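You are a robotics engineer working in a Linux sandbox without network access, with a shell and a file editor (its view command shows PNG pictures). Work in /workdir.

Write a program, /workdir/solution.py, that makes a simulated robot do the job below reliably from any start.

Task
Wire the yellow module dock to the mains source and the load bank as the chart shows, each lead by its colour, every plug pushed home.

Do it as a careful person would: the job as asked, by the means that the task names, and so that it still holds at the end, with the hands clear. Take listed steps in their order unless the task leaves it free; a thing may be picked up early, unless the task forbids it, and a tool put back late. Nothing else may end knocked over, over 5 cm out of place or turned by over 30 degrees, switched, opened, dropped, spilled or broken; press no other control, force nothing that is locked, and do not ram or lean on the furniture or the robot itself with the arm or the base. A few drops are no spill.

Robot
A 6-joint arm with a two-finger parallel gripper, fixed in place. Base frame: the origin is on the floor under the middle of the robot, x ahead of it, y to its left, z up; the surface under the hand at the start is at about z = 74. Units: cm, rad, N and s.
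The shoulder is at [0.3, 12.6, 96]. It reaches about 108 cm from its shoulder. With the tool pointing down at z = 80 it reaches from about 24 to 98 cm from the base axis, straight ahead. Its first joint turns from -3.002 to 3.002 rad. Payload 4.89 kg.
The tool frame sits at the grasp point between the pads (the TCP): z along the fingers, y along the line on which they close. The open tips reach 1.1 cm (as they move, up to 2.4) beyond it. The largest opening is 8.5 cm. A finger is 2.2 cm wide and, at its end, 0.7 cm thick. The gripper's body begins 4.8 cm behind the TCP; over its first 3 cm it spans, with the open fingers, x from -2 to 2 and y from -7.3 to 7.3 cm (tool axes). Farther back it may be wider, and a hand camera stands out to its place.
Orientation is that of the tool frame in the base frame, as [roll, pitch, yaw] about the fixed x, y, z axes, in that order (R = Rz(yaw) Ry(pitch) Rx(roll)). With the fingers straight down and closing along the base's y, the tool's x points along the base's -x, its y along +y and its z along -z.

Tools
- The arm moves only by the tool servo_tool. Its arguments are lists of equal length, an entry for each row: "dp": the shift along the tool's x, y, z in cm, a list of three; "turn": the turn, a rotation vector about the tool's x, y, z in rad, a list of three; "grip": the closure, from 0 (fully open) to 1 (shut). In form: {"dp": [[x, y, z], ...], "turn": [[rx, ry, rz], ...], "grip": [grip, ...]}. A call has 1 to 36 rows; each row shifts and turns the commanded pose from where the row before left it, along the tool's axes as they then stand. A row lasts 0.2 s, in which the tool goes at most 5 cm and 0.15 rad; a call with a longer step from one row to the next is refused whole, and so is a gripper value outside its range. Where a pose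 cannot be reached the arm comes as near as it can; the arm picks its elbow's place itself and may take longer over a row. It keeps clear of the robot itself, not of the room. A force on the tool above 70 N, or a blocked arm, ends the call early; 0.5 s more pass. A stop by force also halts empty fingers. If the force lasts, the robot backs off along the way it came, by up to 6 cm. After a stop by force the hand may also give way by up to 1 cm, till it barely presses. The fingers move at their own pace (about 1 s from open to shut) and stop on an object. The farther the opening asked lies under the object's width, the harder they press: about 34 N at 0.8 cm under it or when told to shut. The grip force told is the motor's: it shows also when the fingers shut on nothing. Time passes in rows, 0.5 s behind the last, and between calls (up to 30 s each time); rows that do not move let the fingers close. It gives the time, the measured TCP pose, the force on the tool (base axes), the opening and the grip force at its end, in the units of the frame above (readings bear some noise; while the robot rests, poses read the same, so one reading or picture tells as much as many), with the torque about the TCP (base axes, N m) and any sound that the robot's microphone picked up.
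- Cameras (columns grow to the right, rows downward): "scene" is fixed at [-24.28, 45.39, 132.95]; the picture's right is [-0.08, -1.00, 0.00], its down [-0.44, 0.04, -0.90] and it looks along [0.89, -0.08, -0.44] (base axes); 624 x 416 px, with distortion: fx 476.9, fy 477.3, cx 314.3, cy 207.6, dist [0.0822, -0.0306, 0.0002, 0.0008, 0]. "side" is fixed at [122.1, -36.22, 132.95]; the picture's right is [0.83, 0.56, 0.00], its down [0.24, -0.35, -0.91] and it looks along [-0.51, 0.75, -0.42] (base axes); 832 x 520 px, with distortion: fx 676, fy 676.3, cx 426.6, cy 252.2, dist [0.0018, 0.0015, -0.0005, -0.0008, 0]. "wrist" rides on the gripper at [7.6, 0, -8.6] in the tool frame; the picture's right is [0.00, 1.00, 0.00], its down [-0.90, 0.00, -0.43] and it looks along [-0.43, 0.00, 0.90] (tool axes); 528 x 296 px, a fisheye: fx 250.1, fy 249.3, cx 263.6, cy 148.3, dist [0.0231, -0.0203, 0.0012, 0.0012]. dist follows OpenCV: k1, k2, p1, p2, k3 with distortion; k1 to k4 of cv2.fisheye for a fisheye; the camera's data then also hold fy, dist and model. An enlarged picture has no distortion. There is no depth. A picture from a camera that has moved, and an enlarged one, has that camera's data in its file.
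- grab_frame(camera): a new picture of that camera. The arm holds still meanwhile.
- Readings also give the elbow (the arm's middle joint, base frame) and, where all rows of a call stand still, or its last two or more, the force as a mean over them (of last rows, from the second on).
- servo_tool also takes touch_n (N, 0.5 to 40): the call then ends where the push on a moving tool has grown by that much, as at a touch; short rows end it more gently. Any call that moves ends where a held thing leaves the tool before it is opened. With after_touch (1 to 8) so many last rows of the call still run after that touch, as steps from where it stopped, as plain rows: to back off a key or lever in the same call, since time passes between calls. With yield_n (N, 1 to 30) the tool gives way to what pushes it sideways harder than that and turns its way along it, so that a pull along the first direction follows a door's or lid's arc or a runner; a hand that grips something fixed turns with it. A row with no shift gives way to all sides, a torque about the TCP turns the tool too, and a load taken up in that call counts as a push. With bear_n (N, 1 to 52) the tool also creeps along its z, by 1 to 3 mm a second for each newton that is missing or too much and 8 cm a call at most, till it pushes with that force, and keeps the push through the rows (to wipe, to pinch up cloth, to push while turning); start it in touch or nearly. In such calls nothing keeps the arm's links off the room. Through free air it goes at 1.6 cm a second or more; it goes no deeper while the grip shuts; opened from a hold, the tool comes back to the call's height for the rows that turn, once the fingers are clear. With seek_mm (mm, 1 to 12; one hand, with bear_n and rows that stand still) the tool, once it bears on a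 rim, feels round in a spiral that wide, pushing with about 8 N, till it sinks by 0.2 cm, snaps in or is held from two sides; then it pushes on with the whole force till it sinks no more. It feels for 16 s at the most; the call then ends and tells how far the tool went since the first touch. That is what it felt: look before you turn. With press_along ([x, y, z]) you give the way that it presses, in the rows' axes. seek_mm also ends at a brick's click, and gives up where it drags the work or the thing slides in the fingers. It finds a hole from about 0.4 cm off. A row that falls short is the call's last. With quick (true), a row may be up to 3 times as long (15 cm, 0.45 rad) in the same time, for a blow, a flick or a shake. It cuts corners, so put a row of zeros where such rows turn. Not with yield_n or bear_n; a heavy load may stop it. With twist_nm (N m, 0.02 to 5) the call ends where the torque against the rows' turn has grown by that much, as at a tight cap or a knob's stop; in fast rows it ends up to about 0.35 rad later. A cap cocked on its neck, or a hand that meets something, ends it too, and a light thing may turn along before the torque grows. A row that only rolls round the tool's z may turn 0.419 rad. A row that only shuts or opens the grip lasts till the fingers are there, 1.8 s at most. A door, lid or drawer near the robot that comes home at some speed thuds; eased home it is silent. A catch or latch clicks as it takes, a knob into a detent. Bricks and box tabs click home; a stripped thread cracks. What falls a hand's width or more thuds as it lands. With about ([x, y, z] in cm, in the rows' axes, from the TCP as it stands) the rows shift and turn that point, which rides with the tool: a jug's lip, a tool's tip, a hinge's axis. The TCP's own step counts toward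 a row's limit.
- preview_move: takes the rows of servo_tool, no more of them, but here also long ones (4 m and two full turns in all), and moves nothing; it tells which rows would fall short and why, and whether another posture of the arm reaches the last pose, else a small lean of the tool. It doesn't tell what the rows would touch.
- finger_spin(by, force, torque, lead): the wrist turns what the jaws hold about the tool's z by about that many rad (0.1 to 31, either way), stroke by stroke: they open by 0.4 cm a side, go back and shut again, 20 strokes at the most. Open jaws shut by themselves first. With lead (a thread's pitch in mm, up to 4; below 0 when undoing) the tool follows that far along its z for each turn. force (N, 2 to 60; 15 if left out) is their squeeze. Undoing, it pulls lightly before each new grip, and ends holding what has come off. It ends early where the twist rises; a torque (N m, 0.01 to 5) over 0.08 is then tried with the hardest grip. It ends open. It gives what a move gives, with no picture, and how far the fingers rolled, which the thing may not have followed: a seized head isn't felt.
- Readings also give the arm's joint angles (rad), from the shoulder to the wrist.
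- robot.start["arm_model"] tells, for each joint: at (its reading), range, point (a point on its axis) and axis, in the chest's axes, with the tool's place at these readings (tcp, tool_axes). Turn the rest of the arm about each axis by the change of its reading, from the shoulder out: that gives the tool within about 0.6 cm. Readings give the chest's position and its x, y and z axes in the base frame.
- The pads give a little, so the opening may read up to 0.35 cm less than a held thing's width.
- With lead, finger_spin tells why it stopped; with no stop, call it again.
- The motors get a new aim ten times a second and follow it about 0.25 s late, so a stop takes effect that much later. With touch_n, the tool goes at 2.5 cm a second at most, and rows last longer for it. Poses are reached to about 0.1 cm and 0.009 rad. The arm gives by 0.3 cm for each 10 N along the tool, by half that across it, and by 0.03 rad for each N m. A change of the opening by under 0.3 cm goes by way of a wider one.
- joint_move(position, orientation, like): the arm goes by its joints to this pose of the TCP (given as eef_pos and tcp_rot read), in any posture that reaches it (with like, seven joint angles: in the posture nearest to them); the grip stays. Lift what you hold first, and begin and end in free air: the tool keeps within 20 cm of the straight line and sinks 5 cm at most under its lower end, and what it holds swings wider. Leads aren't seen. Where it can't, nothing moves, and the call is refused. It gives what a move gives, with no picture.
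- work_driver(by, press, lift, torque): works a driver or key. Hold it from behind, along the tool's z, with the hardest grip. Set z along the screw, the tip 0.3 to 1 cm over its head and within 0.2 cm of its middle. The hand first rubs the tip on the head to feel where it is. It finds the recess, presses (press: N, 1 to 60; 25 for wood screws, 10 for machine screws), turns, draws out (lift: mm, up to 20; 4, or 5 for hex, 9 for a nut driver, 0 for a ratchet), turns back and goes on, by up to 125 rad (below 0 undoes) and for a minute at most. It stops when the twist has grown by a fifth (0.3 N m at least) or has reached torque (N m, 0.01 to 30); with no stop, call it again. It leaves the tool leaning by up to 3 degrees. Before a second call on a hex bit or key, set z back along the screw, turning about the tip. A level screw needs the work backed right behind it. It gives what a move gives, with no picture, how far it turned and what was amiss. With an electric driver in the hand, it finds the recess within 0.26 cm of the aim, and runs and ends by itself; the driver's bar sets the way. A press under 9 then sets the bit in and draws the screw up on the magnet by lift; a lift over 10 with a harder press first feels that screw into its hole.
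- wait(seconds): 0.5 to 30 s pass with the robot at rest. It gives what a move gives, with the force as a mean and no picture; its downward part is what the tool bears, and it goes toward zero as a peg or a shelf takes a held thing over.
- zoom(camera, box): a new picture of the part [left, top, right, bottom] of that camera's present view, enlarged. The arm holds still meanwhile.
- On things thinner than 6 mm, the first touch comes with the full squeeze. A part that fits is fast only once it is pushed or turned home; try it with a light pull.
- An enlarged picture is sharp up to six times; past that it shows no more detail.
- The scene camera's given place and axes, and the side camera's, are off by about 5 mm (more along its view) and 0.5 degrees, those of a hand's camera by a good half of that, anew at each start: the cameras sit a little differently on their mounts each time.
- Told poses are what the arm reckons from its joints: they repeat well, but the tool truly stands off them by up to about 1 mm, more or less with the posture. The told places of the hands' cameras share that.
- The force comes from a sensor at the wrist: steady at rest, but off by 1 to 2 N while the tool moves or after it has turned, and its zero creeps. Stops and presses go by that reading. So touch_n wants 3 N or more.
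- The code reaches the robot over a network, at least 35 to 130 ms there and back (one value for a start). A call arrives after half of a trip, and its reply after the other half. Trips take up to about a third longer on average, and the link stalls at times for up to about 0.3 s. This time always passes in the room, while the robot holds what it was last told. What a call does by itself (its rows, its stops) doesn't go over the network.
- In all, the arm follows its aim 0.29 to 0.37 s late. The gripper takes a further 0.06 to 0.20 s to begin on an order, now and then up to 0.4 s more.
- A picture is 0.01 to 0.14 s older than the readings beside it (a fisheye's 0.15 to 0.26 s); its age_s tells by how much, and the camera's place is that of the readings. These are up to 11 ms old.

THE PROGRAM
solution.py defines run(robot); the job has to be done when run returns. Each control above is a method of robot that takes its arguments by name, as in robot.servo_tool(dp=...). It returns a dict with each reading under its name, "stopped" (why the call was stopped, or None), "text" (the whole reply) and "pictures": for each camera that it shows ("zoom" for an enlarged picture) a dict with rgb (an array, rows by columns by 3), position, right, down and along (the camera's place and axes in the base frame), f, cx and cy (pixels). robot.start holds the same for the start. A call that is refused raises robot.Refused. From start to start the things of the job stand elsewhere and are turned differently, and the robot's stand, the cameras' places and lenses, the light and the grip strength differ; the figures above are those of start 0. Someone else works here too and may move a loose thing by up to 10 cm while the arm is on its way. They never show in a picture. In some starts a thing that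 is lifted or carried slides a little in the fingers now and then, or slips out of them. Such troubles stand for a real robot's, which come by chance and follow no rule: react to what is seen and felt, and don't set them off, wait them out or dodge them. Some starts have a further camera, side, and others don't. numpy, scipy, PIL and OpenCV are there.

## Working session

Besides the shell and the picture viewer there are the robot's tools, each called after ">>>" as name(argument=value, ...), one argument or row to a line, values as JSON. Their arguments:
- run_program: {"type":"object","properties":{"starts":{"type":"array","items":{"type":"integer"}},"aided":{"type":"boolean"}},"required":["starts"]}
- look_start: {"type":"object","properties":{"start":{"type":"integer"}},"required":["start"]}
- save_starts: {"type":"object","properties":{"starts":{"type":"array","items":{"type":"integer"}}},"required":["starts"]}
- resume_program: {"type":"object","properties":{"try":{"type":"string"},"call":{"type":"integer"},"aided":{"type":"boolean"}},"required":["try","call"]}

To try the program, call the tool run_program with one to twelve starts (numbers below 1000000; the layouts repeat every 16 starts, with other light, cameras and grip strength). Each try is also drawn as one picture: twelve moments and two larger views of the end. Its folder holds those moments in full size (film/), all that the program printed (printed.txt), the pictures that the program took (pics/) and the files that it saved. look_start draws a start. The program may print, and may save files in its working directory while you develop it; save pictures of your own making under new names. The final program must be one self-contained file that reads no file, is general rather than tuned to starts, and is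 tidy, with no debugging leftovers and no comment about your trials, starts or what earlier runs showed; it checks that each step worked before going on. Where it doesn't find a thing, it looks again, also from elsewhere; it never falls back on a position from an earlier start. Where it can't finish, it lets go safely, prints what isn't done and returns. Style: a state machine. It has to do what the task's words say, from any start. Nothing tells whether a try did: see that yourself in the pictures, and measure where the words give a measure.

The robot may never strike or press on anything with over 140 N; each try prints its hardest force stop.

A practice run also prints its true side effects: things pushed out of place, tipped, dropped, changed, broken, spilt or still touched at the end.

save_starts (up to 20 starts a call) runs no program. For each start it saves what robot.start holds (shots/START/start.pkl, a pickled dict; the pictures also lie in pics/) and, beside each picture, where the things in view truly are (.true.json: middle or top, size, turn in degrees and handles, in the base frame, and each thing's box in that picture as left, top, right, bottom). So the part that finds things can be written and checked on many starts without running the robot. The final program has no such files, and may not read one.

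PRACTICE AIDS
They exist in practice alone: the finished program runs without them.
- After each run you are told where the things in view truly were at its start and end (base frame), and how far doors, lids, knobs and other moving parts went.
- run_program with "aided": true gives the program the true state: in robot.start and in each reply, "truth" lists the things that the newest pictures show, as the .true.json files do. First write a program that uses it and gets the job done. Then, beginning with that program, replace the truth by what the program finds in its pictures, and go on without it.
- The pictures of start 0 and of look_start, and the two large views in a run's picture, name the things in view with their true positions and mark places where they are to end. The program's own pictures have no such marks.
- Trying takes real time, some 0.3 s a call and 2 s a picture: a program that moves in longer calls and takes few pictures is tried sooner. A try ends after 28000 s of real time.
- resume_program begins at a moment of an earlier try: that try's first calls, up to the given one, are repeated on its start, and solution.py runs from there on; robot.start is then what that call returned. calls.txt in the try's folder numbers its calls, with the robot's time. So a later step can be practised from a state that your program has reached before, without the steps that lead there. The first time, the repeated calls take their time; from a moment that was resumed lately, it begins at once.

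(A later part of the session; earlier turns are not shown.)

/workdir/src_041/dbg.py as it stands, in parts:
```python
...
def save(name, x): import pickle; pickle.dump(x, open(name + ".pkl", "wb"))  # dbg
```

```bash
cd /workdir && sed -i '/^from scipy.spatial import cKDTree$/d' src/a_geom.py && python3 build.py final && diff solution.py solution_final_b.py; cp solution.py solution_final_c.py; python3 -c "import solution; print(solution.run)"; cat summ.py | head -60
```

```text
1592 lines
12a13
> from scipy.spatial import cKDTree
<function run at 0x7f500732c040>
import sys,re,glob
# compact digest of runs: python3 summ.py 012 [full]
for d in sorted(glob.glob(f'runs/{sys.argv[1]}*'),key=lambda d:(d[5:8],int(d.split('start')[1]))):
    L=open(d+'/log.txt').read(); out=[]; segs=L.split('=====')
    print('#',d[5:],open(d+'/printed.txt').read().strip()[-300:],'| cycles',len(segs)-2)
    for k,sg in enumerate(segs[1:],1):
        states=re.findall(r'^-- (\w+)',sg,re.M); pk=re.findall(r'^poke .*depth (\S+)',sg,re.M); ps=re.findall(r'^pushed .*?(depth.*)',sg,re.M)
        normal=states==['INSPECT','GRASP','CARRY','ENTER','PUSH'] and len(pk)==1 and 'snap' in ps[0]
        ck=[c for c in re.findall(r'^check (.*)',sg,re.M) if abs(float(c.split()[-3]))>0.15 or float(c.split()[-1])<0.7]
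        if re.search(r'passed its|blocked|fell short|unreach',sg): ck.append('HARD '+' '.join(set(re.findall(r'passed its|blocked|fell short|unreach',sg))))
        if re.search(r'^close.* t-?0\.[1-9]',sg,re.M) and 'turn' in sys.argv: normal=False
        if (normal and not ck or (states==['CHECK'] and not ck)) and 'full' not in sys.argv: continue
        who=re.findall(r'^-- \w+ (.*)',sg,re.M)
        g=lambda p:' '.join(re.sub(r'\s+',' ',x) for x in re.findall(p,sg,re.M))
        print(f' {k}',who[0].replace("'",'') if who else '','>'.join(s[:3] for s in states),g(r'^close (.*)').replace('array','').replace(' fit',''),'|hov',g(r'^hover.* (fit.*)'),'|',g(r'^held .*-> (.*)'),'|',' '.join(pk),'|',' ; '.join(ps),ck or '')
```

>>> run_program(
  starts=[84,85,86,87,88,89,90,91,92,93,94,95],
)

```text
start 84: the program ran to its end; ended at 972 s after 422 calls; force stops 0; side effects: none; picture: runs/042_start84/film.png
truly, at the start (base frame, cm): yellow power lead middle [49.2, 57.9, 74.4]; yellow test plug middle [59.4, 45.5, 74.7], turned -133.0 degrees; yellow test plug middle [63.2, 47.7, 74.7], turned 49.0 degrees; green power lead middle [35.6, 48.1, 74.3]; green test plug middle [43.3, 33.2, 74.7], turned -146.0 degrees; green test plug middle [46.9, 35.7, 74.7], turned -146.0 degrees; red power lead middle [50.5, 46.7, 74.3]; red test plug middle [54.3, 30.4, 74.7], turned -165.0 degrees; red test plug middle [58.3, 31.7, 74.7], turned -160.0 degrees; brown power lead middle [84.8, 27.0, 79.8]; brown test plug middle [70.7, 28.8, 74.7], turned 76.0 degrees; brown test plug middle [71.8, 33.1, 74.7], turned -104.0 degrees; blue power lead middle [80.5, 16.9, 74.3]; blue test plug middle [63.8, 18.7, 74.7], turned 77.0 degrees; blue test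 plug middle [64.8, 22.9, 74.7], turned 77.0 degrees
truly, at the end (base frame, cm): yellow power lead middle [42.2, 52.5, 81.1]; yellow test plug middle [40.9, 69.9, 81.8], turned 135.0 degrees; yellow test plug middle [59.8, 51.1, 86.4], turned -45.0 degrees; green power lead middle [43.9, 46.9, 81.3]; green test plug middle [63.7, 47.2, 86.4], turned -45.0 degrees; green test plug middle [44.8, 66.0, 81.8], turned -45.0 degrees; red power lead middle [48.6, 44.1, 81.4]; red test plug middle [67.6, 43.3, 86.4], turned -48.0 degrees; red test plug middle [48.7, 62.1, 81.8], turned 137.0 degrees; brown power lead middle [80.9, 22.8, 82.5]; brown test plug middle [92.9, 18.0, 81.8], turned -44.0 degrees; brown test plug middle [73.1, 37.7, 86.4], turned 135.0 degrees; blue power lead middle [73.0, 17.1, 80.2]; blue test plug middle [77.0, 33.9, 86.4], turned 135.0 degrees; blue test plug middle [89.0, 21.9, 81.8], turned 136.0 degrees
All ten plugs are home.
Times that a lead slipped out of the fingers: 1

start 85: the program ran to its end; ended at 775 s after 355 calls; force stops 0; side effects: none; picture: runs/042_start85/film.png
truly, at the start (base frame, cm): yellow power lead middle [46.5, 46.8, 74.3]; yellow test plug middle [59.1, 35.7, 74.7], turned -124.0 degrees; yellow test plug middle [61.5, 39.3, 74.7], turned 58.0 degrees; green power lead middle [24.2, 44.0, 74.3]; green test plug middle [37.4, 33.6, 74.7], turned -121.0 degrees; green test plug middle [39.6, 37.2, 74.7], turned -121.0 degrees; red power lead middle [37.5, 38.8, 74.4]; red test plug middle [51.8, 29.8, 74.7], turned -109.0 degrees; red test plug middle [53.2, 33.9, 74.7], turned 72.0 degrees; brown power lead middle [81.5, 15.6, 74.3]; brown test plug middle [69.8, 24.9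, 74.7], turned -112.0 degrees; brown test plug middle [71.3, 28.9, 74.7], turned -113.0 degrees; blue power lead middle [69.8, 3.1, 74.3]; blue test plug middle [58.5, 15.6, 74.7], turned 35.0 degrees; blue test plug middle [62.0, 18.0, 74.7], turned 35.0 degrees
truly, at the end (base frame, cm): yellow power lead middle [39.2, 48.3, 79.1]; yellow test plug middle [37.4, 66.4, 81.8], turned -46.0 degrees; yellow test plug middle [56.3, 47.5, 86.4], turned 136.0 degrees; green power lead middle [41.4, 42.4, 79.6]; green test plug middle [60.2, 43.6, 86.4], turned 132.0 degrees; green test plug middle [41.3, 62.5, 81.8], turned 146.0 degrees; red power lead middle [43.1, 41.1, 79.7]; red test plug middle [64.0, 39.8, 86.4], turned -48.0 degrees; red test plug middle [45.2, 58.6, 81.8], turned -44.0 degrees; brown power lead middle [72.6, 17.2, 80.6]; brown test plug middle [89.4, 14.4, 81.8], turned 123.0 degrees; brown test plug middle [69.6, 34.2, 86.4], turned -45.0 degrees; blue power lead middle [68.4, 13.8, 79.8]; blue test plug middle [73.5, 30.3, 86.4], turned -45.0 degrees; blue test plug middle [85.5, 18.3, 81.8], turned 144.0 degrees
All ten plugs are home.

start 86: the program ran to its end; ended at 951 s after 395 calls; force stops 0; side effects: none; picture: runs/042_start86/film.png
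truly, at the start (base frame, cm): yellow power lead middle [45.5, 49.6, 74.3]; yellow test plug middle [54.7, 35.3, 74.7], turned -132.0 degrees; yellow test plug middle [57.5, 38.5, 74.7], turned 51.0 degrees; green power lead middle [33.2, 41.1, 74.4]; green test plug middle [43.3, 27.2, 74.7], turned -137.0 degrees; green test plug middle [45.9, 30.8, 74.7], turned -137.0 degrees; red power lead middle [28.3, 50.5, 74.5]; red test plug middle [42.0, 41.3, 74.7], turned 62.0 degrees; red test plug middle [44.3, 44.5, 74.7], turned 64.0 degrees; brown power lead middle [79.2, 20.4, 74.3]; brown test plug middle [64.4, 28.2, 74.7], turned -125.0 degrees; brown test plug middle [66.8, 31.7, 74.7], turned -126.0 degrees; blue power lead middle [66.9, 12.0, 74.3]; blue test plug middle [51.7, 19.2, 74.7], turned 57.0 degrees; blue test plug middle [54.0, 22.8, 74.7], turned 58.0 degrees
truly, at the end (base frame, cm): yellow power lead middle [37.1, 54.3, 79.8]; yellow test plug middle [52.7, 51.0, 86.4], turned -45.0 degrees; yellow test plug middle [33.9, 69.9, 81.8], turned 136.0 degrees; green power lead middle [39.0, 47.2, 79.9]; green test plug middle [56.6, 47.2, 86.4], turned -45.0 degrees; green test plug middle [37.8, 66.0, 81.8], turned 126.0 degrees; red power lead middle [41.0, 44.7, 79.2]; red test plug middle [60.5, 43.3, 86.4], turned -50.0 degrees; red test plug middle [41.6, 62.1, 81.8], turned 136.0 degrees; brown power lead middle [68.6, 20.6, 79.7]; brown test plug middle [85.8, 18.0, 81.8], turned 135.0 degrees; brown test plug middle [66.0, 37.8, 86.4], turned -44.0 degrees; blue power lead middle [66.2, 17.8, 79.0]; blue test plug middle [69.9, 33.9, 86.4], turned -46.0 degrees; blue test plug middle [81.9, 21.9, 81.8], turned 137.0 degrees
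All ten plugs are home.
Times that a lead slipped out of the fingers: 2

start 87: the program ran to its end; ended at 1150 s after 498 calls; force stops 0; side effects: none; picture: runs/042_start87/film.png
truly, at the start (base frame, cm): yellow power lead middle [51.4, 55.7, 74.3]; yellow test plug middle [60.2, 42.6, 74.7], turned -155.0 degrees; yellow test plug middle [64.1, 44.4, 74.7], turned -158.0 degrees; green power lead middle [36.3, 47.7, 74.3]; green test plug middle [44.4, 33.0, 74.7], turned -144.0 degrees; green test plug middle [47.9, 35.6, 74.7], turned -144.0 degrees; red power lead middle [46.3, 43.8, 74.3]; red test plug middle [55.5, 29.5, 74.7], turned -132.0 degrees; red test plug middle [58.3, 32.8, 74.7], turned 49.0 degrees; brown power lead middle [77.9, 13.7, 74.6]; brown test plug middle [72.2, 29.2, 74.7], turned -159.0 degrees; brown test plug middle [76.8, 30.7, 74.7], turned -168.0 degrees; blue power lead middle [79.8, 12.5, 74.5]; blue test plug middle [63.3, 15.7, 74.7], turned -113.0 degrees; blue test plug middle [64.7, 19.9, 74.7], turned -110.0 degrees
truly, at the end (base frame, cm): yellow power lead middle [44.1, 52.7, 78.7]; yellow test plug middle [40.9, 69.9, 81.8], turned 137.0 degrees; yellow test plug middle [59.8, 51.1, 86.4], turned -45.0 degrees; green power lead middle [45.2, 47.0, 79.1]; green test plug middle [63.7, 47.1, 86.4], turned 143.0 degrees; green test plug middle [44.8, 66.0, 81.8], turned -48.0 degrees; red power lead middle [49.8, 45.3, 79.2]; red test plug middle [67.6, 43.3, 86.4], turned -46.0 degrees; red test plug middle [48.7, 62.1, 81.8], turned 131.0 degrees; brown power lead middle [76.2, 18.9, 82.5]; brown test plug middle [73.1, 37.7, 86.4], turned 130.0 degrees; brown test plug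 middle [92.9, 18.0, 81.8], turned 133.0 degrees; blue power lead middle [78.4, 18.6, 80.3]; blue test plug middle [77.0, 33.9, 86.4], turned 137.0 degrees; blue test plug middle [89.0, 21.9, 81.8], turned 136.0 degrees
All ten plugs are home.

start 88: the program ran to its end; ended at 1287 s after 512 calls; force stops 0; side effects: none; picture: runs/042_start88/film.png
truly, at the start (base frame, cm): yellow power lead middle [47.5, 70.5, 74.5]; yellow test plug middle [55.5, 56.9, 74.7], turned -160.0 degrees; yellow test plug middle [59.5, 58.5, 74.8], turned 4.0 degrees; green power lead middle [29.4, 54.9, 74.3]; green test plug middle [40.1, 41.9, 74.7], turned -133.0 degrees; green test plug middle [43.0, 45.1, 74.7], turned -134.0 degrees; red power lead middle [45.3, 61.8, 74.3]; red test plug middle [50.9, 46.0, 74.7], turned -155.0 degrees; red test plug middle [54.8, 47.9, 74.7], turned 28.0 degrees; brown power lead middle [82.0, 30.4, 74.3]; brown test plug middle [71.0, 40.6, 74.7], turned -116.0 degrees; brown test plug middle [72.9, 44.5, 74.7], turned -119.0 degrees; blue power lead middle [69.0, 17.5, 74.3]; blue test plug middle [60.4, 31.9, 74.7], turned 24.0 degrees; blue test plug middle [64.3, 33.6, 74.7], turned 24.0 degrees
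truly, at the end (base frame, cm): yellow power lead middle [39.1, 63.8, 80.9]; yellow test plug middle [37.4, 80.5, 81.8], turned -45.0 degrees; yellow test plug middle [56.3, 61.7, 86.4], turned -47.0 degrees; green power lead middle [40.7, 57.2, 80.5]; green test plug middle [60.2, 57.8, 86.4], turned -45.0 degrees; green test plug middle [41.3, 76.7, 81.8], turned -46.0 degrees; red power lead middle [44.7, 55.1, 81.0]; red test plug middle [64.1, 53.9, 86.4], turned 136.0 degrees; red test plug middle [45.2, 72.8, 81.8], turned -45.0 degrees; brown power lead middle [71.9, 31.5, 79.7]; brown test plug middle [89.4, 28.6, 81.8], turned 134.0 degrees; brown test plug middle [69.6, 48.4, 86.4], turned -45.0 degrees; blue power lead middle [68.4, 28.1, 79.6]; blue test plug middle [73.5, 44.5, 86.4], turned -42.0 degrees; blue test plug middle [85.5, 32.5, 81.8], turned -39.0 degrees
All ten plugs are home.
Times that a lead slipped out of the fingers: 1

start 89: the program ran to its end; ended at 952 s after 389 calls; force stops 0; side effects: none; picture: runs/042_start89/film.png
truly, at the start (base frame, cm): yellow power lead middle [45.9, 44.2, 74.3]; yellow test plug middle [55.7, 30.5, 74.7], turned -137.0 degrees; yellow test plug middle [58.8, 33.4, 74.7], turned 45.0 degrees; green power lead middle [40.2, 30.1, 74.3]; green test plug middle [50.2, 16.6, 74.7], turned -136.0 degrees; green test plug middle [53.3, 19.6, 74.7], turned -137.0 degrees; red power lead middle [36.9, 41.1, 74.3]; red test plug middle [47.5, 28.0, 74.7], turned -134.0 degrees; red test plug middle [50.4, 31.1, 74.7], turned 47.0 degrees; brown power lead middle [87.6, 8.4, 74.3]; brown test plug middle [73.5, 17.6, 74.7], turned -131.0 degrees; brown test plug middle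 [76.4, 20.9, 74.7], turned -131.0 degrees; blue power lead middle [66.5, 6.2, 74.3]; blue test plug middle [58.5, 21.0, 74.7], turned 21.0 degrees; blue test plug middle [62.5, 22.6, 74.7], turned 21.0 degrees
truly, at the end (base frame, cm): yellow power lead middle [38.7, 41.6, 80.2]; yellow test plug middle [37.4, 59.3, 81.8], turned 77.0 degrees; yellow test plug middle [56.3, 40.4, 86.4], turned -45.0 degrees; green power lead middle [41.6, 35.6, 80.0]; green test plug middle [60.2, 36.6, 86.4], turned -45.0 degrees; green test plug middle [41.3, 55.4, 81.8], turned 132.0 degrees; red power lead middle [44.5, 33.4, 81.1]; red test plug middle [64.0, 32.7, 86.4], turned -45.0 degrees; red test plug middle [45.2, 51.5, 81.8], turned -35.0 degrees; brown power lead middle [71.9, 9.1, 80.9]; brown test plug middle [89.4, 7.4, 81.8], turned -47.0 degrees; brown test plug middle [69.6, 27.1, 86.4], turned -44.0 degrees; blue power lead middle [69.3, 6.5, 80.7]; blue test plug middle [73.5, 23.3, 86.4], turned -43.0 degrees; blue test plug middle [85.5, 11.2, 81.8], turned 133.0 degrees
All ten plugs are home.
Times that a lead slipped out of the fingers: 1

start 90: the program ran to its end; ended at 963 s after 450 calls; force stops 0; side effects: none; picture: runs/042_start90/film.png
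truly, at the start (base frame, cm): yellow power lead middle [49.6, 63.9, 74.4]; yellow test plug middle [61.5, 51.8, 74.7], turned 53.0 degrees; yellow test plug middle [63.5, 55.2, 74.7], turned 53.0 degrees; green power lead middle [35.7, 40.4, 71.9]; green test plug middle [50.3, 32.8, 74.7], turned -106.0 degrees; green test plug middle [51.3, 37.0, 74.7], turned -104.0 degrees; red power lead middle [45.5, 58.3, 74.3]; red test plug middle [55.0, 44.5, 74.7], turned -135.0 degrees; red test plug middle [58.2, 47.1, 74.7], turned 45.0 degrees; brown power lead middle [74.9, 21.3, 74.6]; brown test plug middle [68.0, 37.2, 74.7], turned -161.0 degrees; brown test plug middle [72.4, 37.1, 74.7], turned 27.0 degrees; blue power lead middle [71.6, 25.6, 74.6]; blue test plug middle [56.3, 30.0, 74.7], turned 70.0 degrees; blue test plug middle [55.9, 32.9, 74.7], turned 65.0 degrees
truly, at the end (base frame, cm): yellow power lead middle [41.7, 58.6, 80.2]; yellow test plug middle [41.0, 77.0, 81.8], turned 138.0 degrees; yellow test plug middle [59.8, 58.1, 86.4], turned -45.0 degrees; green power lead middle [44.4, 53.7, 80.0]; green test plug middle [63.7, 54.2, 86.4], turned -45.0 degrees; green test plug middle [44.8, 73.1, 81.8], turned -45.0 degrees; red power lead middle [49.0, 51.7, 80.7]; red test plug middle [67.6, 50.3, 86.4], turned 136.0 degrees; red test plug middle [48.7, 69.2, 81.8], turned -44.0 degrees; brown power lead middle [73.5, 25.9, 80.5]; brown test plug middle [73.1, 44.8, 86.4], turned 135.0 degrees; brown test plug middle [92.9, 25.0, 81.8], turned -45.0 degrees; blue power lead middle [72.6, 25.2, 79.7]; blue test plug middle [77.0, 40.9, 86.4], turned -44.0 degrees; blue test plug middle [89.0, 28.9, 81.8], turned -45.0 degrees
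All ten plugs are home.

start 91: the program ran to its end; ended at 1217 s after 499 calls; force stops 0; side effects: none; picture: runs/042_start91/film.png
truly, at the start (base frame, cm): yellow power lead middle [51.0, 63.5, 74.4]; yellow test plug middle [61.4, 51.1, 74.7], turned -144.0 degrees; yellow test plug middle [64.8, 53.7, 74.7], turned -144.0 degrees; green power lead middle [37.1, 43.2, 74.2]; green test plug middle [50.7, 33.2, 74.7], turned -119.0 degrees; green test plug middle [52.7, 37.0, 74.7], turned -119.0 degrees; red power lead middle [51.7, 55.2, 74.3]; red test plug middle [57.8, 39.5, 74.7], turned -153.0 degrees; red test plug middle [61.6, 41.5, 74.7], turned 29.0 degrees; brown power lead middle [84.9, 26.4, 74.3]; brown test plug middle [72.4, 34.8, 74.7], turned -108.0 degrees; brown test plug middle [73.7, 38.9, 74.7], turned -109.0 degrees; blue power lead middle [83.1, 15.1, 74.3]; blue test plug middle [67.9, 22.3, 74.7], turned 57.0 degrees; blue test plug middle [70.3, 25.9, 74.7], turned 58.0 degrees
truly, at the end (base frame, cm): yellow power lead middle [42.2, 58.4, 81.1]; yellow test plug middle [40.9, 77.0, 81.8], turned -45.0 degrees; yellow test plug middle [59.8, 58.1, 86.4], turned 134.0 degrees; green power lead middle [44.3, 53.7, 79.9]; green test plug middle [63.7, 54.2, 86.4], turned -45.0 degrees; green test plug middle [44.8, 73.1, 81.8], turned -45.0 degrees; red power lead middle [49.1, 51.8, 80.2]; red test plug middle [67.6, 50.3, 86.4], turned -45.0 degrees; red test plug middle [48.7, 69.2, 81.8], turned 135.0 degrees; brown power lead middle [74.5, 27.0, 79.5]; brown test plug middle [92.9, 25.0, 81.8], turned 134.0 degrees; brown test plug middle [73.1, 44.8, 86.4], turned 134.0 degrees; blue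 power lead middle [71.7, 25.5, 78.7]; blue test plug middle [77.0, 40.9, 86.4], turned 133.0 degrees; blue test plug middle [89.0, 28.9, 81.8], turned 135.0 degrees
All ten plugs are home.
Times that a lead slipped out of the fingers: 1

start 92: the program ran to its end; ended at 1164 s after 482 calls; force stops 0; side effects: none; picture: runs/042_start92/film.png
truly, at the start (base frame, cm): yellow power lead middle [54.1, 38.7, 74.6]; yellow test plug middle [69.1, 28.7, 74.7], turned -118.0 degrees; yellow test plug middle [69.2, 35.3, 74.7], turned 55.0 degrees; green power lead middle [34.2, 46.2, 74.3]; green test plug middle [41.9, 31.3, 74.7], turned -146.0 degrees; green test plug middle [45.5, 33.7, 74.7], turned -146.0 degrees; red power lead middle [51.4, 41.6, 74.3]; red test plug middle [58.5, 25.8, 74.7], turned -144.0 degrees; red test plug middle [61.8, 29.3, 74.8], turned -85.0 degrees; brown power lead middle [79.2, 4.4, 74.3]; brown test plug middle [70.4, 18.7, 74.7], turned -156.0 degrees; brown test plug middle [74.3, 20.5, 74.7], turned -156.0 degrees; blue power lead middle [66.5, 0.7, 74.3]; blue test plug middle [56.2, 14.1, 74.7], turned 30.0 degrees; blue test plug middle [60.0, 16.2, 74.7], turned 30.0 degrees
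truly, at the end (base frame, cm): yellow power lead middle [45.6, 41.4, 79.6]; yellow test plug middle [44.5, 59.3, 81.8], turned -45.0 degrees; yellow test plug middle [63.3, 40.5, 86.4], turned -45.0 degrees; green power lead middle [49.4, 37.2, 79.8]; green test plug middle [48.4, 55.4, 81.8], turned -65.0 degrees; green test plug middle [67.2, 36.6, 86.4], turned -45.0 degrees; red power lead middle [53.1, 33.3, 79.6]; red test plug middle [71.1, 32.7, 86.4], turned 133.0 degrees; red test plug middle [52.3, 51.5, 81.8], turned -68.0 degrees; brown power lead middle [77.4, 7.8, 80.6]; brown test plug middle [76.7, 27.1, 86.4], turned -44.0 degrees; brown test plug middle [96.4, 7.4, 81.8], turned -12.0 degrees; blue power lead middle [75.9, 6.7, 80.2]; blue test plug middle [80.5, 23.3, 86.4], turned -45.0 degrees; blue test plug middle [92.5, 11.2, 81.8], turned -46.0 degrees
All ten plugs are home.

start 93: the program ran to its end; ended at 796 s after 373 calls; force stops 0; side effects: none; picture: runs/042_start93/film.png
truly, at the start (base frame, cm): yellow power lead middle [59.8, 54.8, 74.3]; yellow test plug middle [68.5, 40.5, 74.7], turned -142.0 degrees; yellow test plug middle [71.9, 43.1, 74.7], turned 41.0 degrees; green power lead middle [40.9, 40.7, 74.3]; green test plug middle [53.8, 30.0, 74.7], turned -122.0 degrees; green test plug middle [56.1, 33.6, 74.7], turned -122.0 degrees; red power lead middle [52.3, 50.2, 74.3]; red test plug middle [61.3, 36.0, 74.7], turned -141.0 degrees; red test plug middle [64.7, 38.8, 74.7], turned 40.0 degrees; brown power lead middle [82.5, 10.2, 74.4]; brown test plug middle [78.5, 26.4, 74.7], turned -172.0 degrees; brown test plug middle [82.9, 27.1, 74.7], turned -173.0 degrees; blue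 power lead middle [74.0, 12.6, 74.4]; blue test plug middle [60.9, 23.3, 74.7], turned -135.0 degrees; blue test plug middle [64.1, 26.1, 74.7], turned -135.0 degrees
truly, at the end (base frame, cm): yellow power lead middle [49.1, 53.0, 80.9]; yellow test plug middle [48.0, 69.9, 81.8], turned 132.0 degrees; yellow test plug middle [66.9, 51.0, 86.4], turned -47.0 degrees; green power lead middle [51.5, 46.6, 80.4]; green test plug middle [70.8, 47.2, 86.4], turned -45.0 degrees; green test plug middle [51.9, 66.0, 81.8], turned 134.0 degrees; red power lead middle [54.8, 44.2, 80.8]; red test plug middle [74.6, 43.3, 86.4], turned -46.0 degrees; red test plug middle [55.8, 62.1, 81.8], turned -42.0 degrees; brown power lead middle [82.2, 18.1, 80.4]; brown test plug middle [80.2, 37.8, 86.4], turned -45.0 degrees; brown test plug middle [100.0, 18.0, 81.8], turned -45.0 degrees; blue power lead middle [81.7, 18.9, 79.0]; blue test plug middle [84.1, 33.9, 86.4], turned 134.0 degrees; blue test plug middle [96.1, 21.9, 81.8], turned -48.0 degrees
All ten plugs are home.

start 94: the program ran to its end; ended at 902 s after 406 calls; force stops 0; side effects: none; picture: runs/042_start94/film.png
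truly, at the start (base frame, cm): yellow power lead middle [42.6, 50.9, 74.3]; yellow test plug middle [58.6, 45.6, 74.7], turned -101.0 degrees; yellow test plug middle [59.4, 49.9, 74.7], turned 83.0 degrees; green power lead middle [26.9, 49.4, 74.3]; green test plug middle [39.4, 38.2, 74.7], turned -125.0 degrees; green test plug middle [41.8, 41.7, 74.7], turned -125.0 degrees; red power lead middle [32.5, 64.4, 74.3]; red test plug middle [42.3, 50.5, 74.8], turned -77.0 degrees; red test plug middle [45.8, 54.1, 74.8], turned 69.0 degrees; brown power lead middle [80.2, 23.1, 74.3]; brown test plug middle [67.5, 31.0, 74.7], turned -104.0 degrees; brown test plug middle [68.6, 35.1, 74.7], turned -105.0 degrees; blue power lead middle [68.5, 16.0, 74.3]; blue test plug middle [54.8, 25.7, 74.7], turned 47.0 degrees; blue test plug middle [57.7, 28.9, 74.7], turned 48.0 degrees
truly, at the end (base frame, cm): yellow power lead middle [35.6, 58.3, 79.7]; yellow test plug middle [33.9, 77.0, 81.8], turned -48.0 degrees; yellow test plug middle [52.7, 58.1, 86.4], turned 135.0 degrees; green power lead middle [37.3, 53.4, 80.4]; green test plug middle [56.6, 54.2, 86.4], turned -45.0 degrees; green test plug middle [37.8, 73.1, 81.8], turned 135.0 degrees; red power lead middle [40.2, 51.3, 79.9]; red test plug middle [60.5, 50.4, 86.4], turned -45.0 degrees; red test plug middle [41.7, 69.2, 81.8], turned -46.0 degrees; brown power lead middle [68.7, 27.5, 80.6]; brown test plug middle [85.8, 25.0, 81.8], turned -44.0 degrees; brown test plug middle [66.0, 44.8, 86.4], turned -45.0 degrees; blue power lead middle [65.5, 24.2, 80.1]; blue test plug middle [69.9, 40.9, 86.4], turned -45.0 degrees; blue test plug middle [82.0, 28.9, 81.8], turned 134.0 degrees
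All ten plugs are home.

start 95: the program ran to its end; ended at 838 s after 362 calls; force stops 0; side effects: none; picture: runs/042_start95/film.png
truly, at the start (base frame, cm): yellow power lead middle [45.2, 52.2, 74.3]; yellow test plug middle [59.6, 43.6, 74.7], turned -114.0 degrees; yellow test plug middle [61.4, 47.5, 74.7], turned 69.0 degrees; green power lead middle [33.3, 39.7, 74.1]; green test plug middle [46.8, 29.7, 74.7], turned -118.0 degrees; green test plug middle [48.9, 33.5, 74.7], turned -118.0 degrees; red power lead middle [50.9, 41.1, 74.3]; red test plug middle [62.8, 29.3, 74.7], turned -128.0 degrees; red test plug middle [65.5, 32.7, 74.7], turned 53.0 degrees; brown power lead middle [91.2, 10.2, 74.6]; brown test plug middle [80.4, 23.2, 74.8], turned -127.0 degrees; brown test plug middle [84.0, 25.2, 74.7], turned 34.0 degrees; blue power lead middle [84.6, 13.6, 74.3]; blue test plug middle [68.1, 16.3, 74.7], turned 75.0 degrees; blue test plug middle [69.1, 20.5, 74.7], turned 73.0 degrees
truly, at the end (base frame, cm): yellow power lead middle [44.2, 47.7, 80.8]; yellow test plug middle [63.4, 47.5, 86.4], turned -40.0 degrees; yellow test plug middle [44.5, 66.4, 81.8], turned -46.0 degrees; green power lead middle [48.0, 42.7, 79.8]; green test plug middle [67.2, 43.6, 86.3], turned -47.0 degrees; green test plug middle [48.4, 62.5, 81.8], turned -44.0 degrees; red power lead middle [52.6, 40.2, 81.3]; red test plug middle [71.1, 39.7, 86.4], turned 134.0 degrees; red test plug middle [52.3, 58.6, 81.8], turned -58.0 degrees; brown power lead middle [79.2, 14.8, 80.7]; brown test plug middle [76.7, 34.2, 86.4], turned -46.0 degrees; brown test plug middle [96.4, 14.4, 81.8], turned -39.0 degrees; blue power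 lead middle [78.0, 18.5, 80.0]; blue test plug middle [80.5, 30.3, 86.5], turned -39.0 degrees; blue test plug middle [92.6, 18.3, 81.8], turned -50.0 degrees
All ten plugs are home.
```

```bash
cd /workdir && ls runs/042_start95 runs/042_start95/film; ls runs/042_start95/pics | tail -8; python3 -c "
from PIL import Image
print(Image.open('runs/042_start95/film.png').size)"; tail -25 runs/042_start95/calls.txt | cut -c1-220; grep -n "def on_check" -A28 solution.py
```

```text
runs/042_start95:
calls.txt
film
film.png
pics
printed.txt
solution.py

runs/042_start95/film:
00_0s.png
01_28s.png
02_76s.png
03_101s.png
04_137s.png
05_195s.png
06_256s.png
07_356s.png
08_447s.png
09_555s.png
10_780s.png
11_838s.png
404_zoom.json
404_zoom.png
406_zoom.json
406_zoom.png
408_zoom.json
408_zoom.png
410_zoom.json
410_zoom.png
(1280, 1000)
338 803.5 s servo_tool
339 803.6 s zoom
340 806.3 s servo_tool
341 806.4 s zoom
342 808.9 s servo_tool
343 809.0 s zoom
344 812.1 s servo_tool
345 812.2 s zoom
346 815.0 s servo_tool
347 815.0 s zoom
348 817.4 s servo_tool
349 817.5 s zoom
350 820.0 s servo_tool
351 820.1 s zoom
352 822.8 s servo_tool
353 822.9 s zoom
354 825.7 s servo_tool
355 825.8 s zoom
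356 828.9 s servo_tool
357 829.0 s zoom
358 831.7 s servo_tool
359 831.8 s zoom
360 834.6 s servo_tool
361 834.7 s zoom
362 838.5 s servo_tool
1563:    def on_check(self):
1564-        if not self.to_push:
1565-            self.measure_fitted()
1566-            self.checks += 1
1567-            if self.checks > 6:
1568-                return State.FINISH
1569-            self.to_push = [socket for socket in self.proud if self.pushes[socket] < 8]
1570-        if self.to_push:
1571-            self.socket = self.to_push.pop()
1572-            self.colour = self.fitted[self.socket]
1573-            return State.REGRIP
1574-        return State.CHOOSE if self.pending() else State.FINISH
1575-
1576-    def faults(self):
1577-        return [f"the {colour} plug is not {'home ' if socket in self.fitted else ''}in {' '.join(socket)}"
1578-                for colour, sockets in WIRING.items() for socket in sockets
1579-                if socket not in self.fitted or socket in self.proud]
1580-
1581-    def on_finish(self):
1582-        if self.station is None:
1583-            print("Not done: the yellow dock was not found, so no lead is wired.")
1584-            return
1585-        self.travel(self.station.place([0, -20, 36]), [self.station.heading, 0, 0], WIDEST)
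1586-        print("Not done: " + "; ".join(self.faults()) + "." if self.faults() else "All ten plugs are home.")
1587-        if self.arm.slips:
1588-            print("Times that a lead slipped out of the fingers:", self.arm.slips)
1589-
1590-
1591-def run(robot):
```

View /workdir/runs/042_start95/film.png

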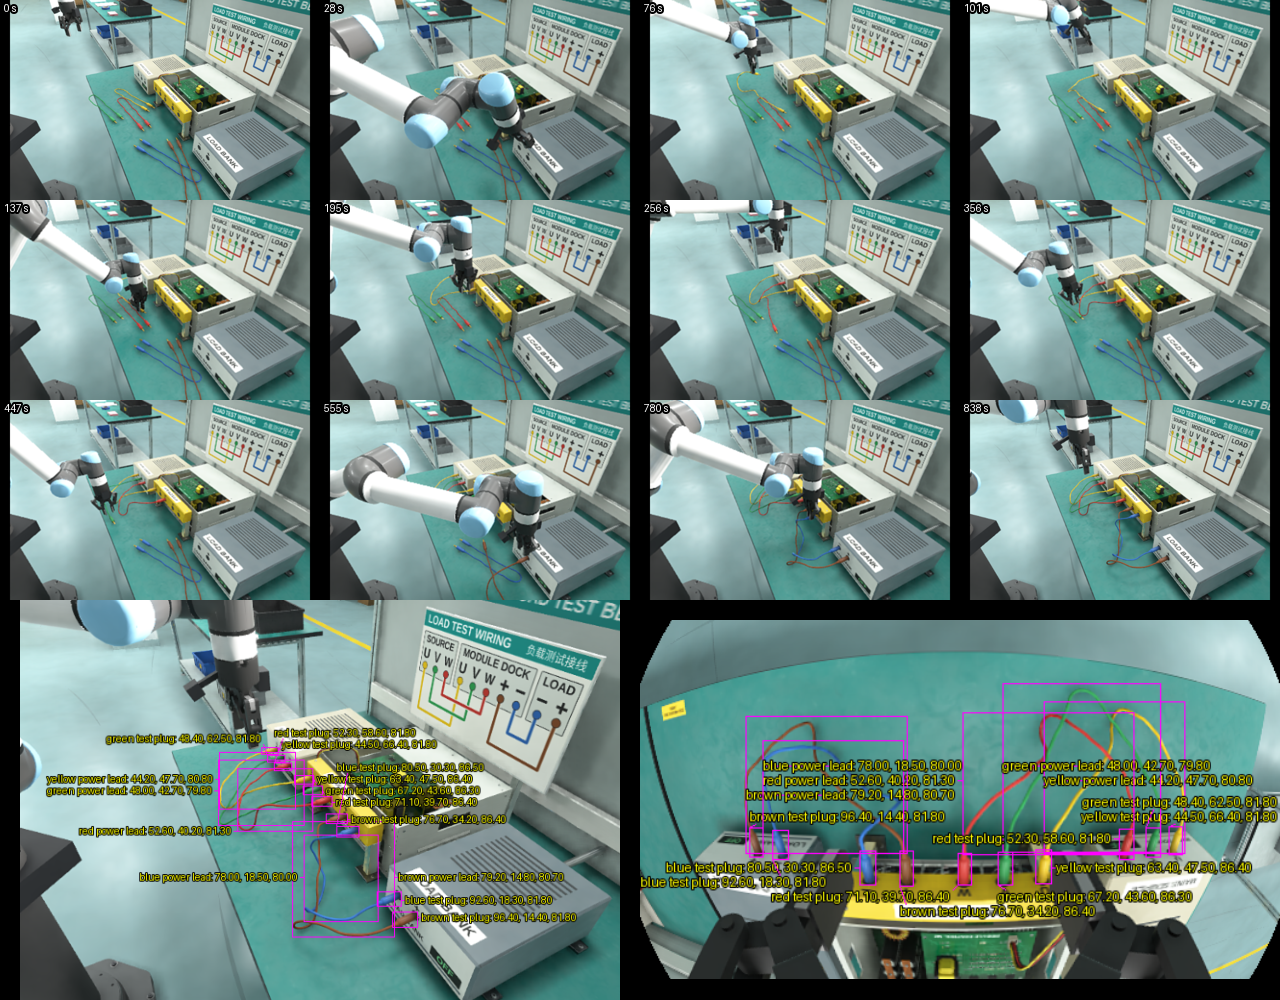

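```bash
cd /workdir && python3 - <<'E'
import numpy as np
from PIL import Image, ImageDraw
# order: dock yellow, green, red, brown, blue; source yellow, green, red; load blue, brown
D={84:[(59.8,51.1),(63.7,47.2),(67.6,43.3),(73.1,37.7),(77.0,33.9),(40.9,69.9),(44.8,66.0),(48.7,62.1),(89.0,21.9),(92.9,18.0)],
85:[(56.3,47.5),(60.2,43.6),(64.0,39.8),(69.6,34.2),(73.5,30.3),(37.4,66.4),(41.3,62.5),(45.2,58.6),(85.5,18.3),(89.4,14.4)],
86:[(52.7,51.0),(56.6,47.2),(60.5,43.3),(66.0,37.8),(69.9,33.9),(33.9,69.9),(37.8,66.0),(41.6,62.1),(81.9,21.9),(85.8,18.0)],
87:[(59.8,51.1),(63.7,47.1),(67.6,43.3),(73.1,37.7),(77.0,33.9),(40.9,69.9),(44.8,66.0),(48.7,62.1),(89.0,21.9),(92.9,18.0)],
88:[(56.3,61.7),(60.2,57.8),(64.1,53.9),(69.6,48.4),(73.5,44.5),(37.4,80.5),(41.3,76.7),(45.2,72.8),(85.5,32.5),(89.4,28.6)],
89:[(56.3,40.4),(60.2,36.6),(64.0,32.7),(69.6,27.1),(73.5,23.3),(37.4,59.3),(41.3,55.4),(45.2,51.5),(85.5,11.2),(89.4,7.4)],
90:[(59.8,58.1),(63.7,54.2),(67.6,50.3),(73.1,44.8),(77.0,40.9),(41.0,77.0),(44.8,73.1),(48.7,69.2),(89.0,28.9),(92.9,25.0)],
91:[(59.8,58.1),(63.7,54.2),(67.6,50.3),(73.1,44.8),(77.0,40.9),(40.9,77.0),(44.8,73.1),(48.7,69.2),(89.0,28.9),(92.9,25.0)],
92:[(63.3,40.5),(67.2,36.6),(71.1,32.7),(76.7,27.1),(80.5,23.3),(44.5,59.3),(48.4,55.4),(52.3,51.5),(92.5,11.2),(96.4,7.4)],
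93:[(66.9,51.0),(70.8,47.2),(74.6,43.3),(80.2,37.8),(84.1,33.9),(48.0,69.9),(51.9,66.0),(55.8,62.1),(96.1,21.9),(100.0,18.0)],
94:[(52.7,58.1),(56.6,54.2),(60.5,50.4),(66.0,44.8),(69.9,40.9),(33.9,77.0),(37.8,73.1),(41.7,69.2),(82.0,28.9),(85.8,25.0)],
95:[(63.4,47.5),(67.2,43.6),(71.1,39.7),(76.7,34.2),(80.5,30.3),(44.5,66.4),(48.4,62.5),(52.3,58.6),(92.6,18.3),(96.4,14.4)]}
for s,p in D.items():
    p=np.array(p); d=p.sum(1)/2**.5; l=(p[:,0]-p[:,1])/2**.5
    print(s,'depth spread %.2f'%np.ptp(d),'median %.2f'%np.median(d),'along the row',np.round(l-l[0],1))
W=Image.new('RGB',(640*3,370*4))
for i,s in enumerate(D):
    im=Image.open(f'runs/042_start{s}/film.png').convert('RGB').crop((640,615,1280,985))
    ImageDraw.Draw(im).text((5,5),str(s),fill='white'); W.paste(im,(640*(i%3),370*(i//3)))
W.save('end042.png')
E
for s in $(seq 84 95); do cmp -s runs/042_start$s/solution.py solution.py || echo differs $s; done
```

```text
84 depth spread 0.07 median 78.42 along the row [  0.    5.5  11.   18.9  24.3 -26.7 -21.1 -15.6  41.3  46.8]
85 depth spread 0.00 median 73.40 along the row [  0.    5.5  10.9  18.8  24.3 -26.7 -21.2 -15.7  41.3  46.8]
86 depth spread 0.07 median 73.40 along the row [  0.    5.4  11.   18.7  24.3 -26.7 -21.1 -15.7  41.2  46.7]
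87 depth spread 0.07 median 78.38 along the row [  0.    5.6  11.   18.9  24.3 -26.7 -21.1 -15.6  41.3  46.8]
88 depth spread 0.07 median 83.44 along the row [  0.    5.5  11.   18.8  24.3 -26.7 -21.2 -15.7  41.3  46.8]
89 depth spread 0.07 median 68.38 along the row [  0.    5.4  10.9  18.8  24.3 -26.7 -21.2 -15.7  41.3  46.7]
90 depth spread 0.07 median 83.37 along the row [  0.    5.5  11.   18.8  24.3 -26.7 -21.2 -15.7  41.3  46.8]
91 depth spread 0.00 median 83.37 along the row [  0.    5.5  11.   18.8  24.3 -26.7 -21.2 -15.7  41.3  46.8]
92 depth spread 0.07 median 73.40 along the row [  0.    5.5  11.   19.   24.3 -26.6 -21.1 -15.6  41.4  46.8]
93 depth spread 0.07 median 83.40 along the row [  0.    5.4  10.9  18.7  24.3 -26.7 -21.2 -15.7  41.2  46.7]
94 depth spread 0.07 median 78.38 along the row [  0.    5.5  11.   18.8  24.3 -26.7 -21.1 -15.6  41.4  46.8]
95 depth spread 0.07 median 78.42 along the row [  0.    5.4  11.   18.8  24.3 -26.7 -21.2 -15.7  41.3  46.7]
```

View /workdir/end042.png

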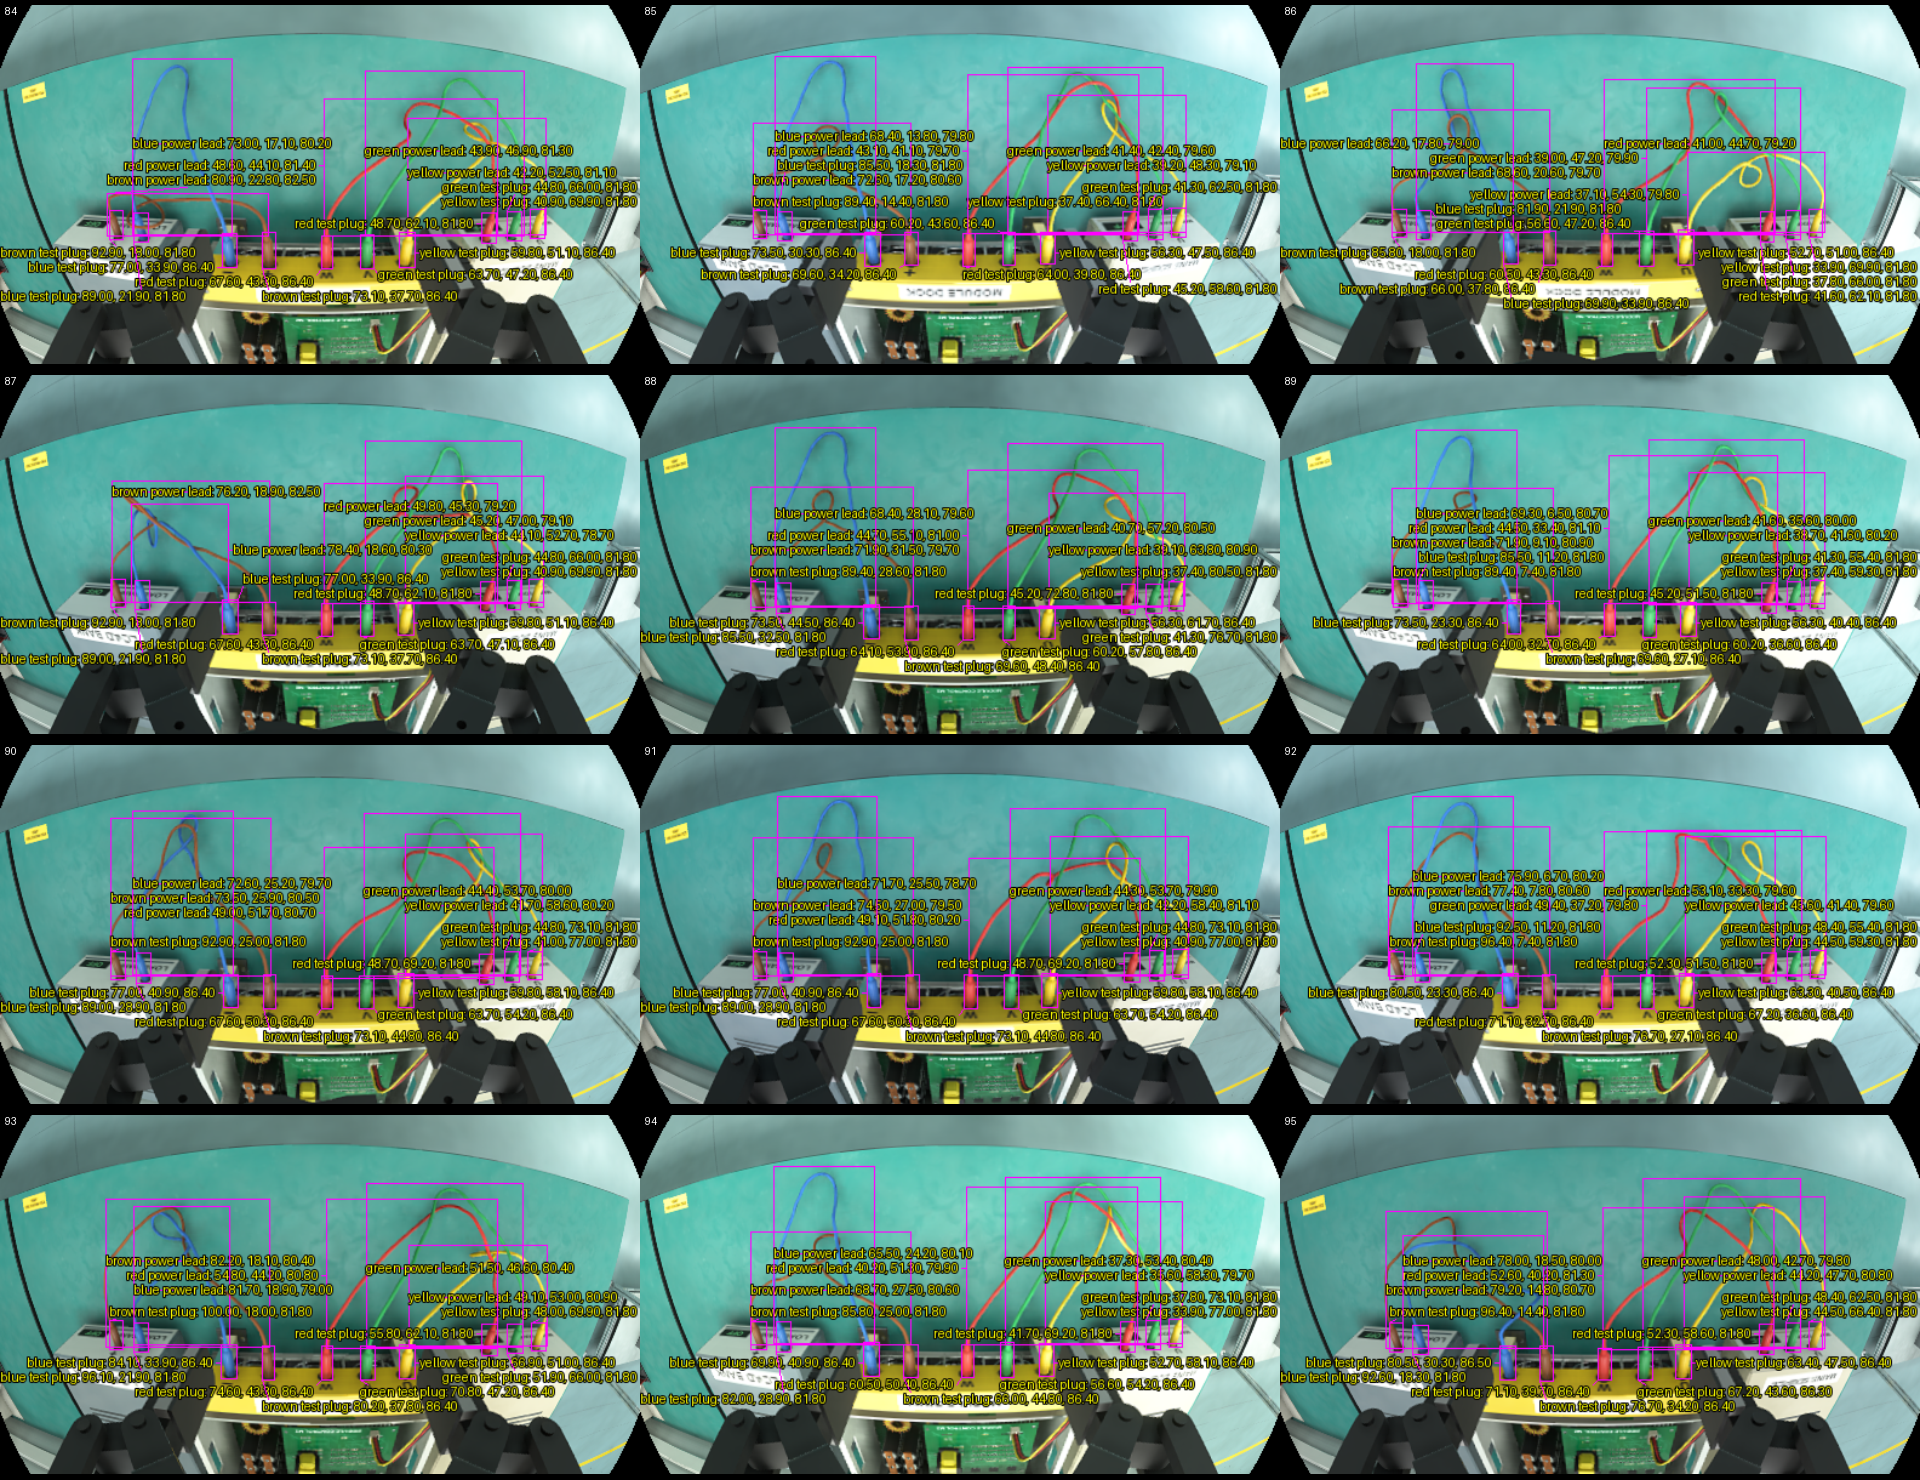

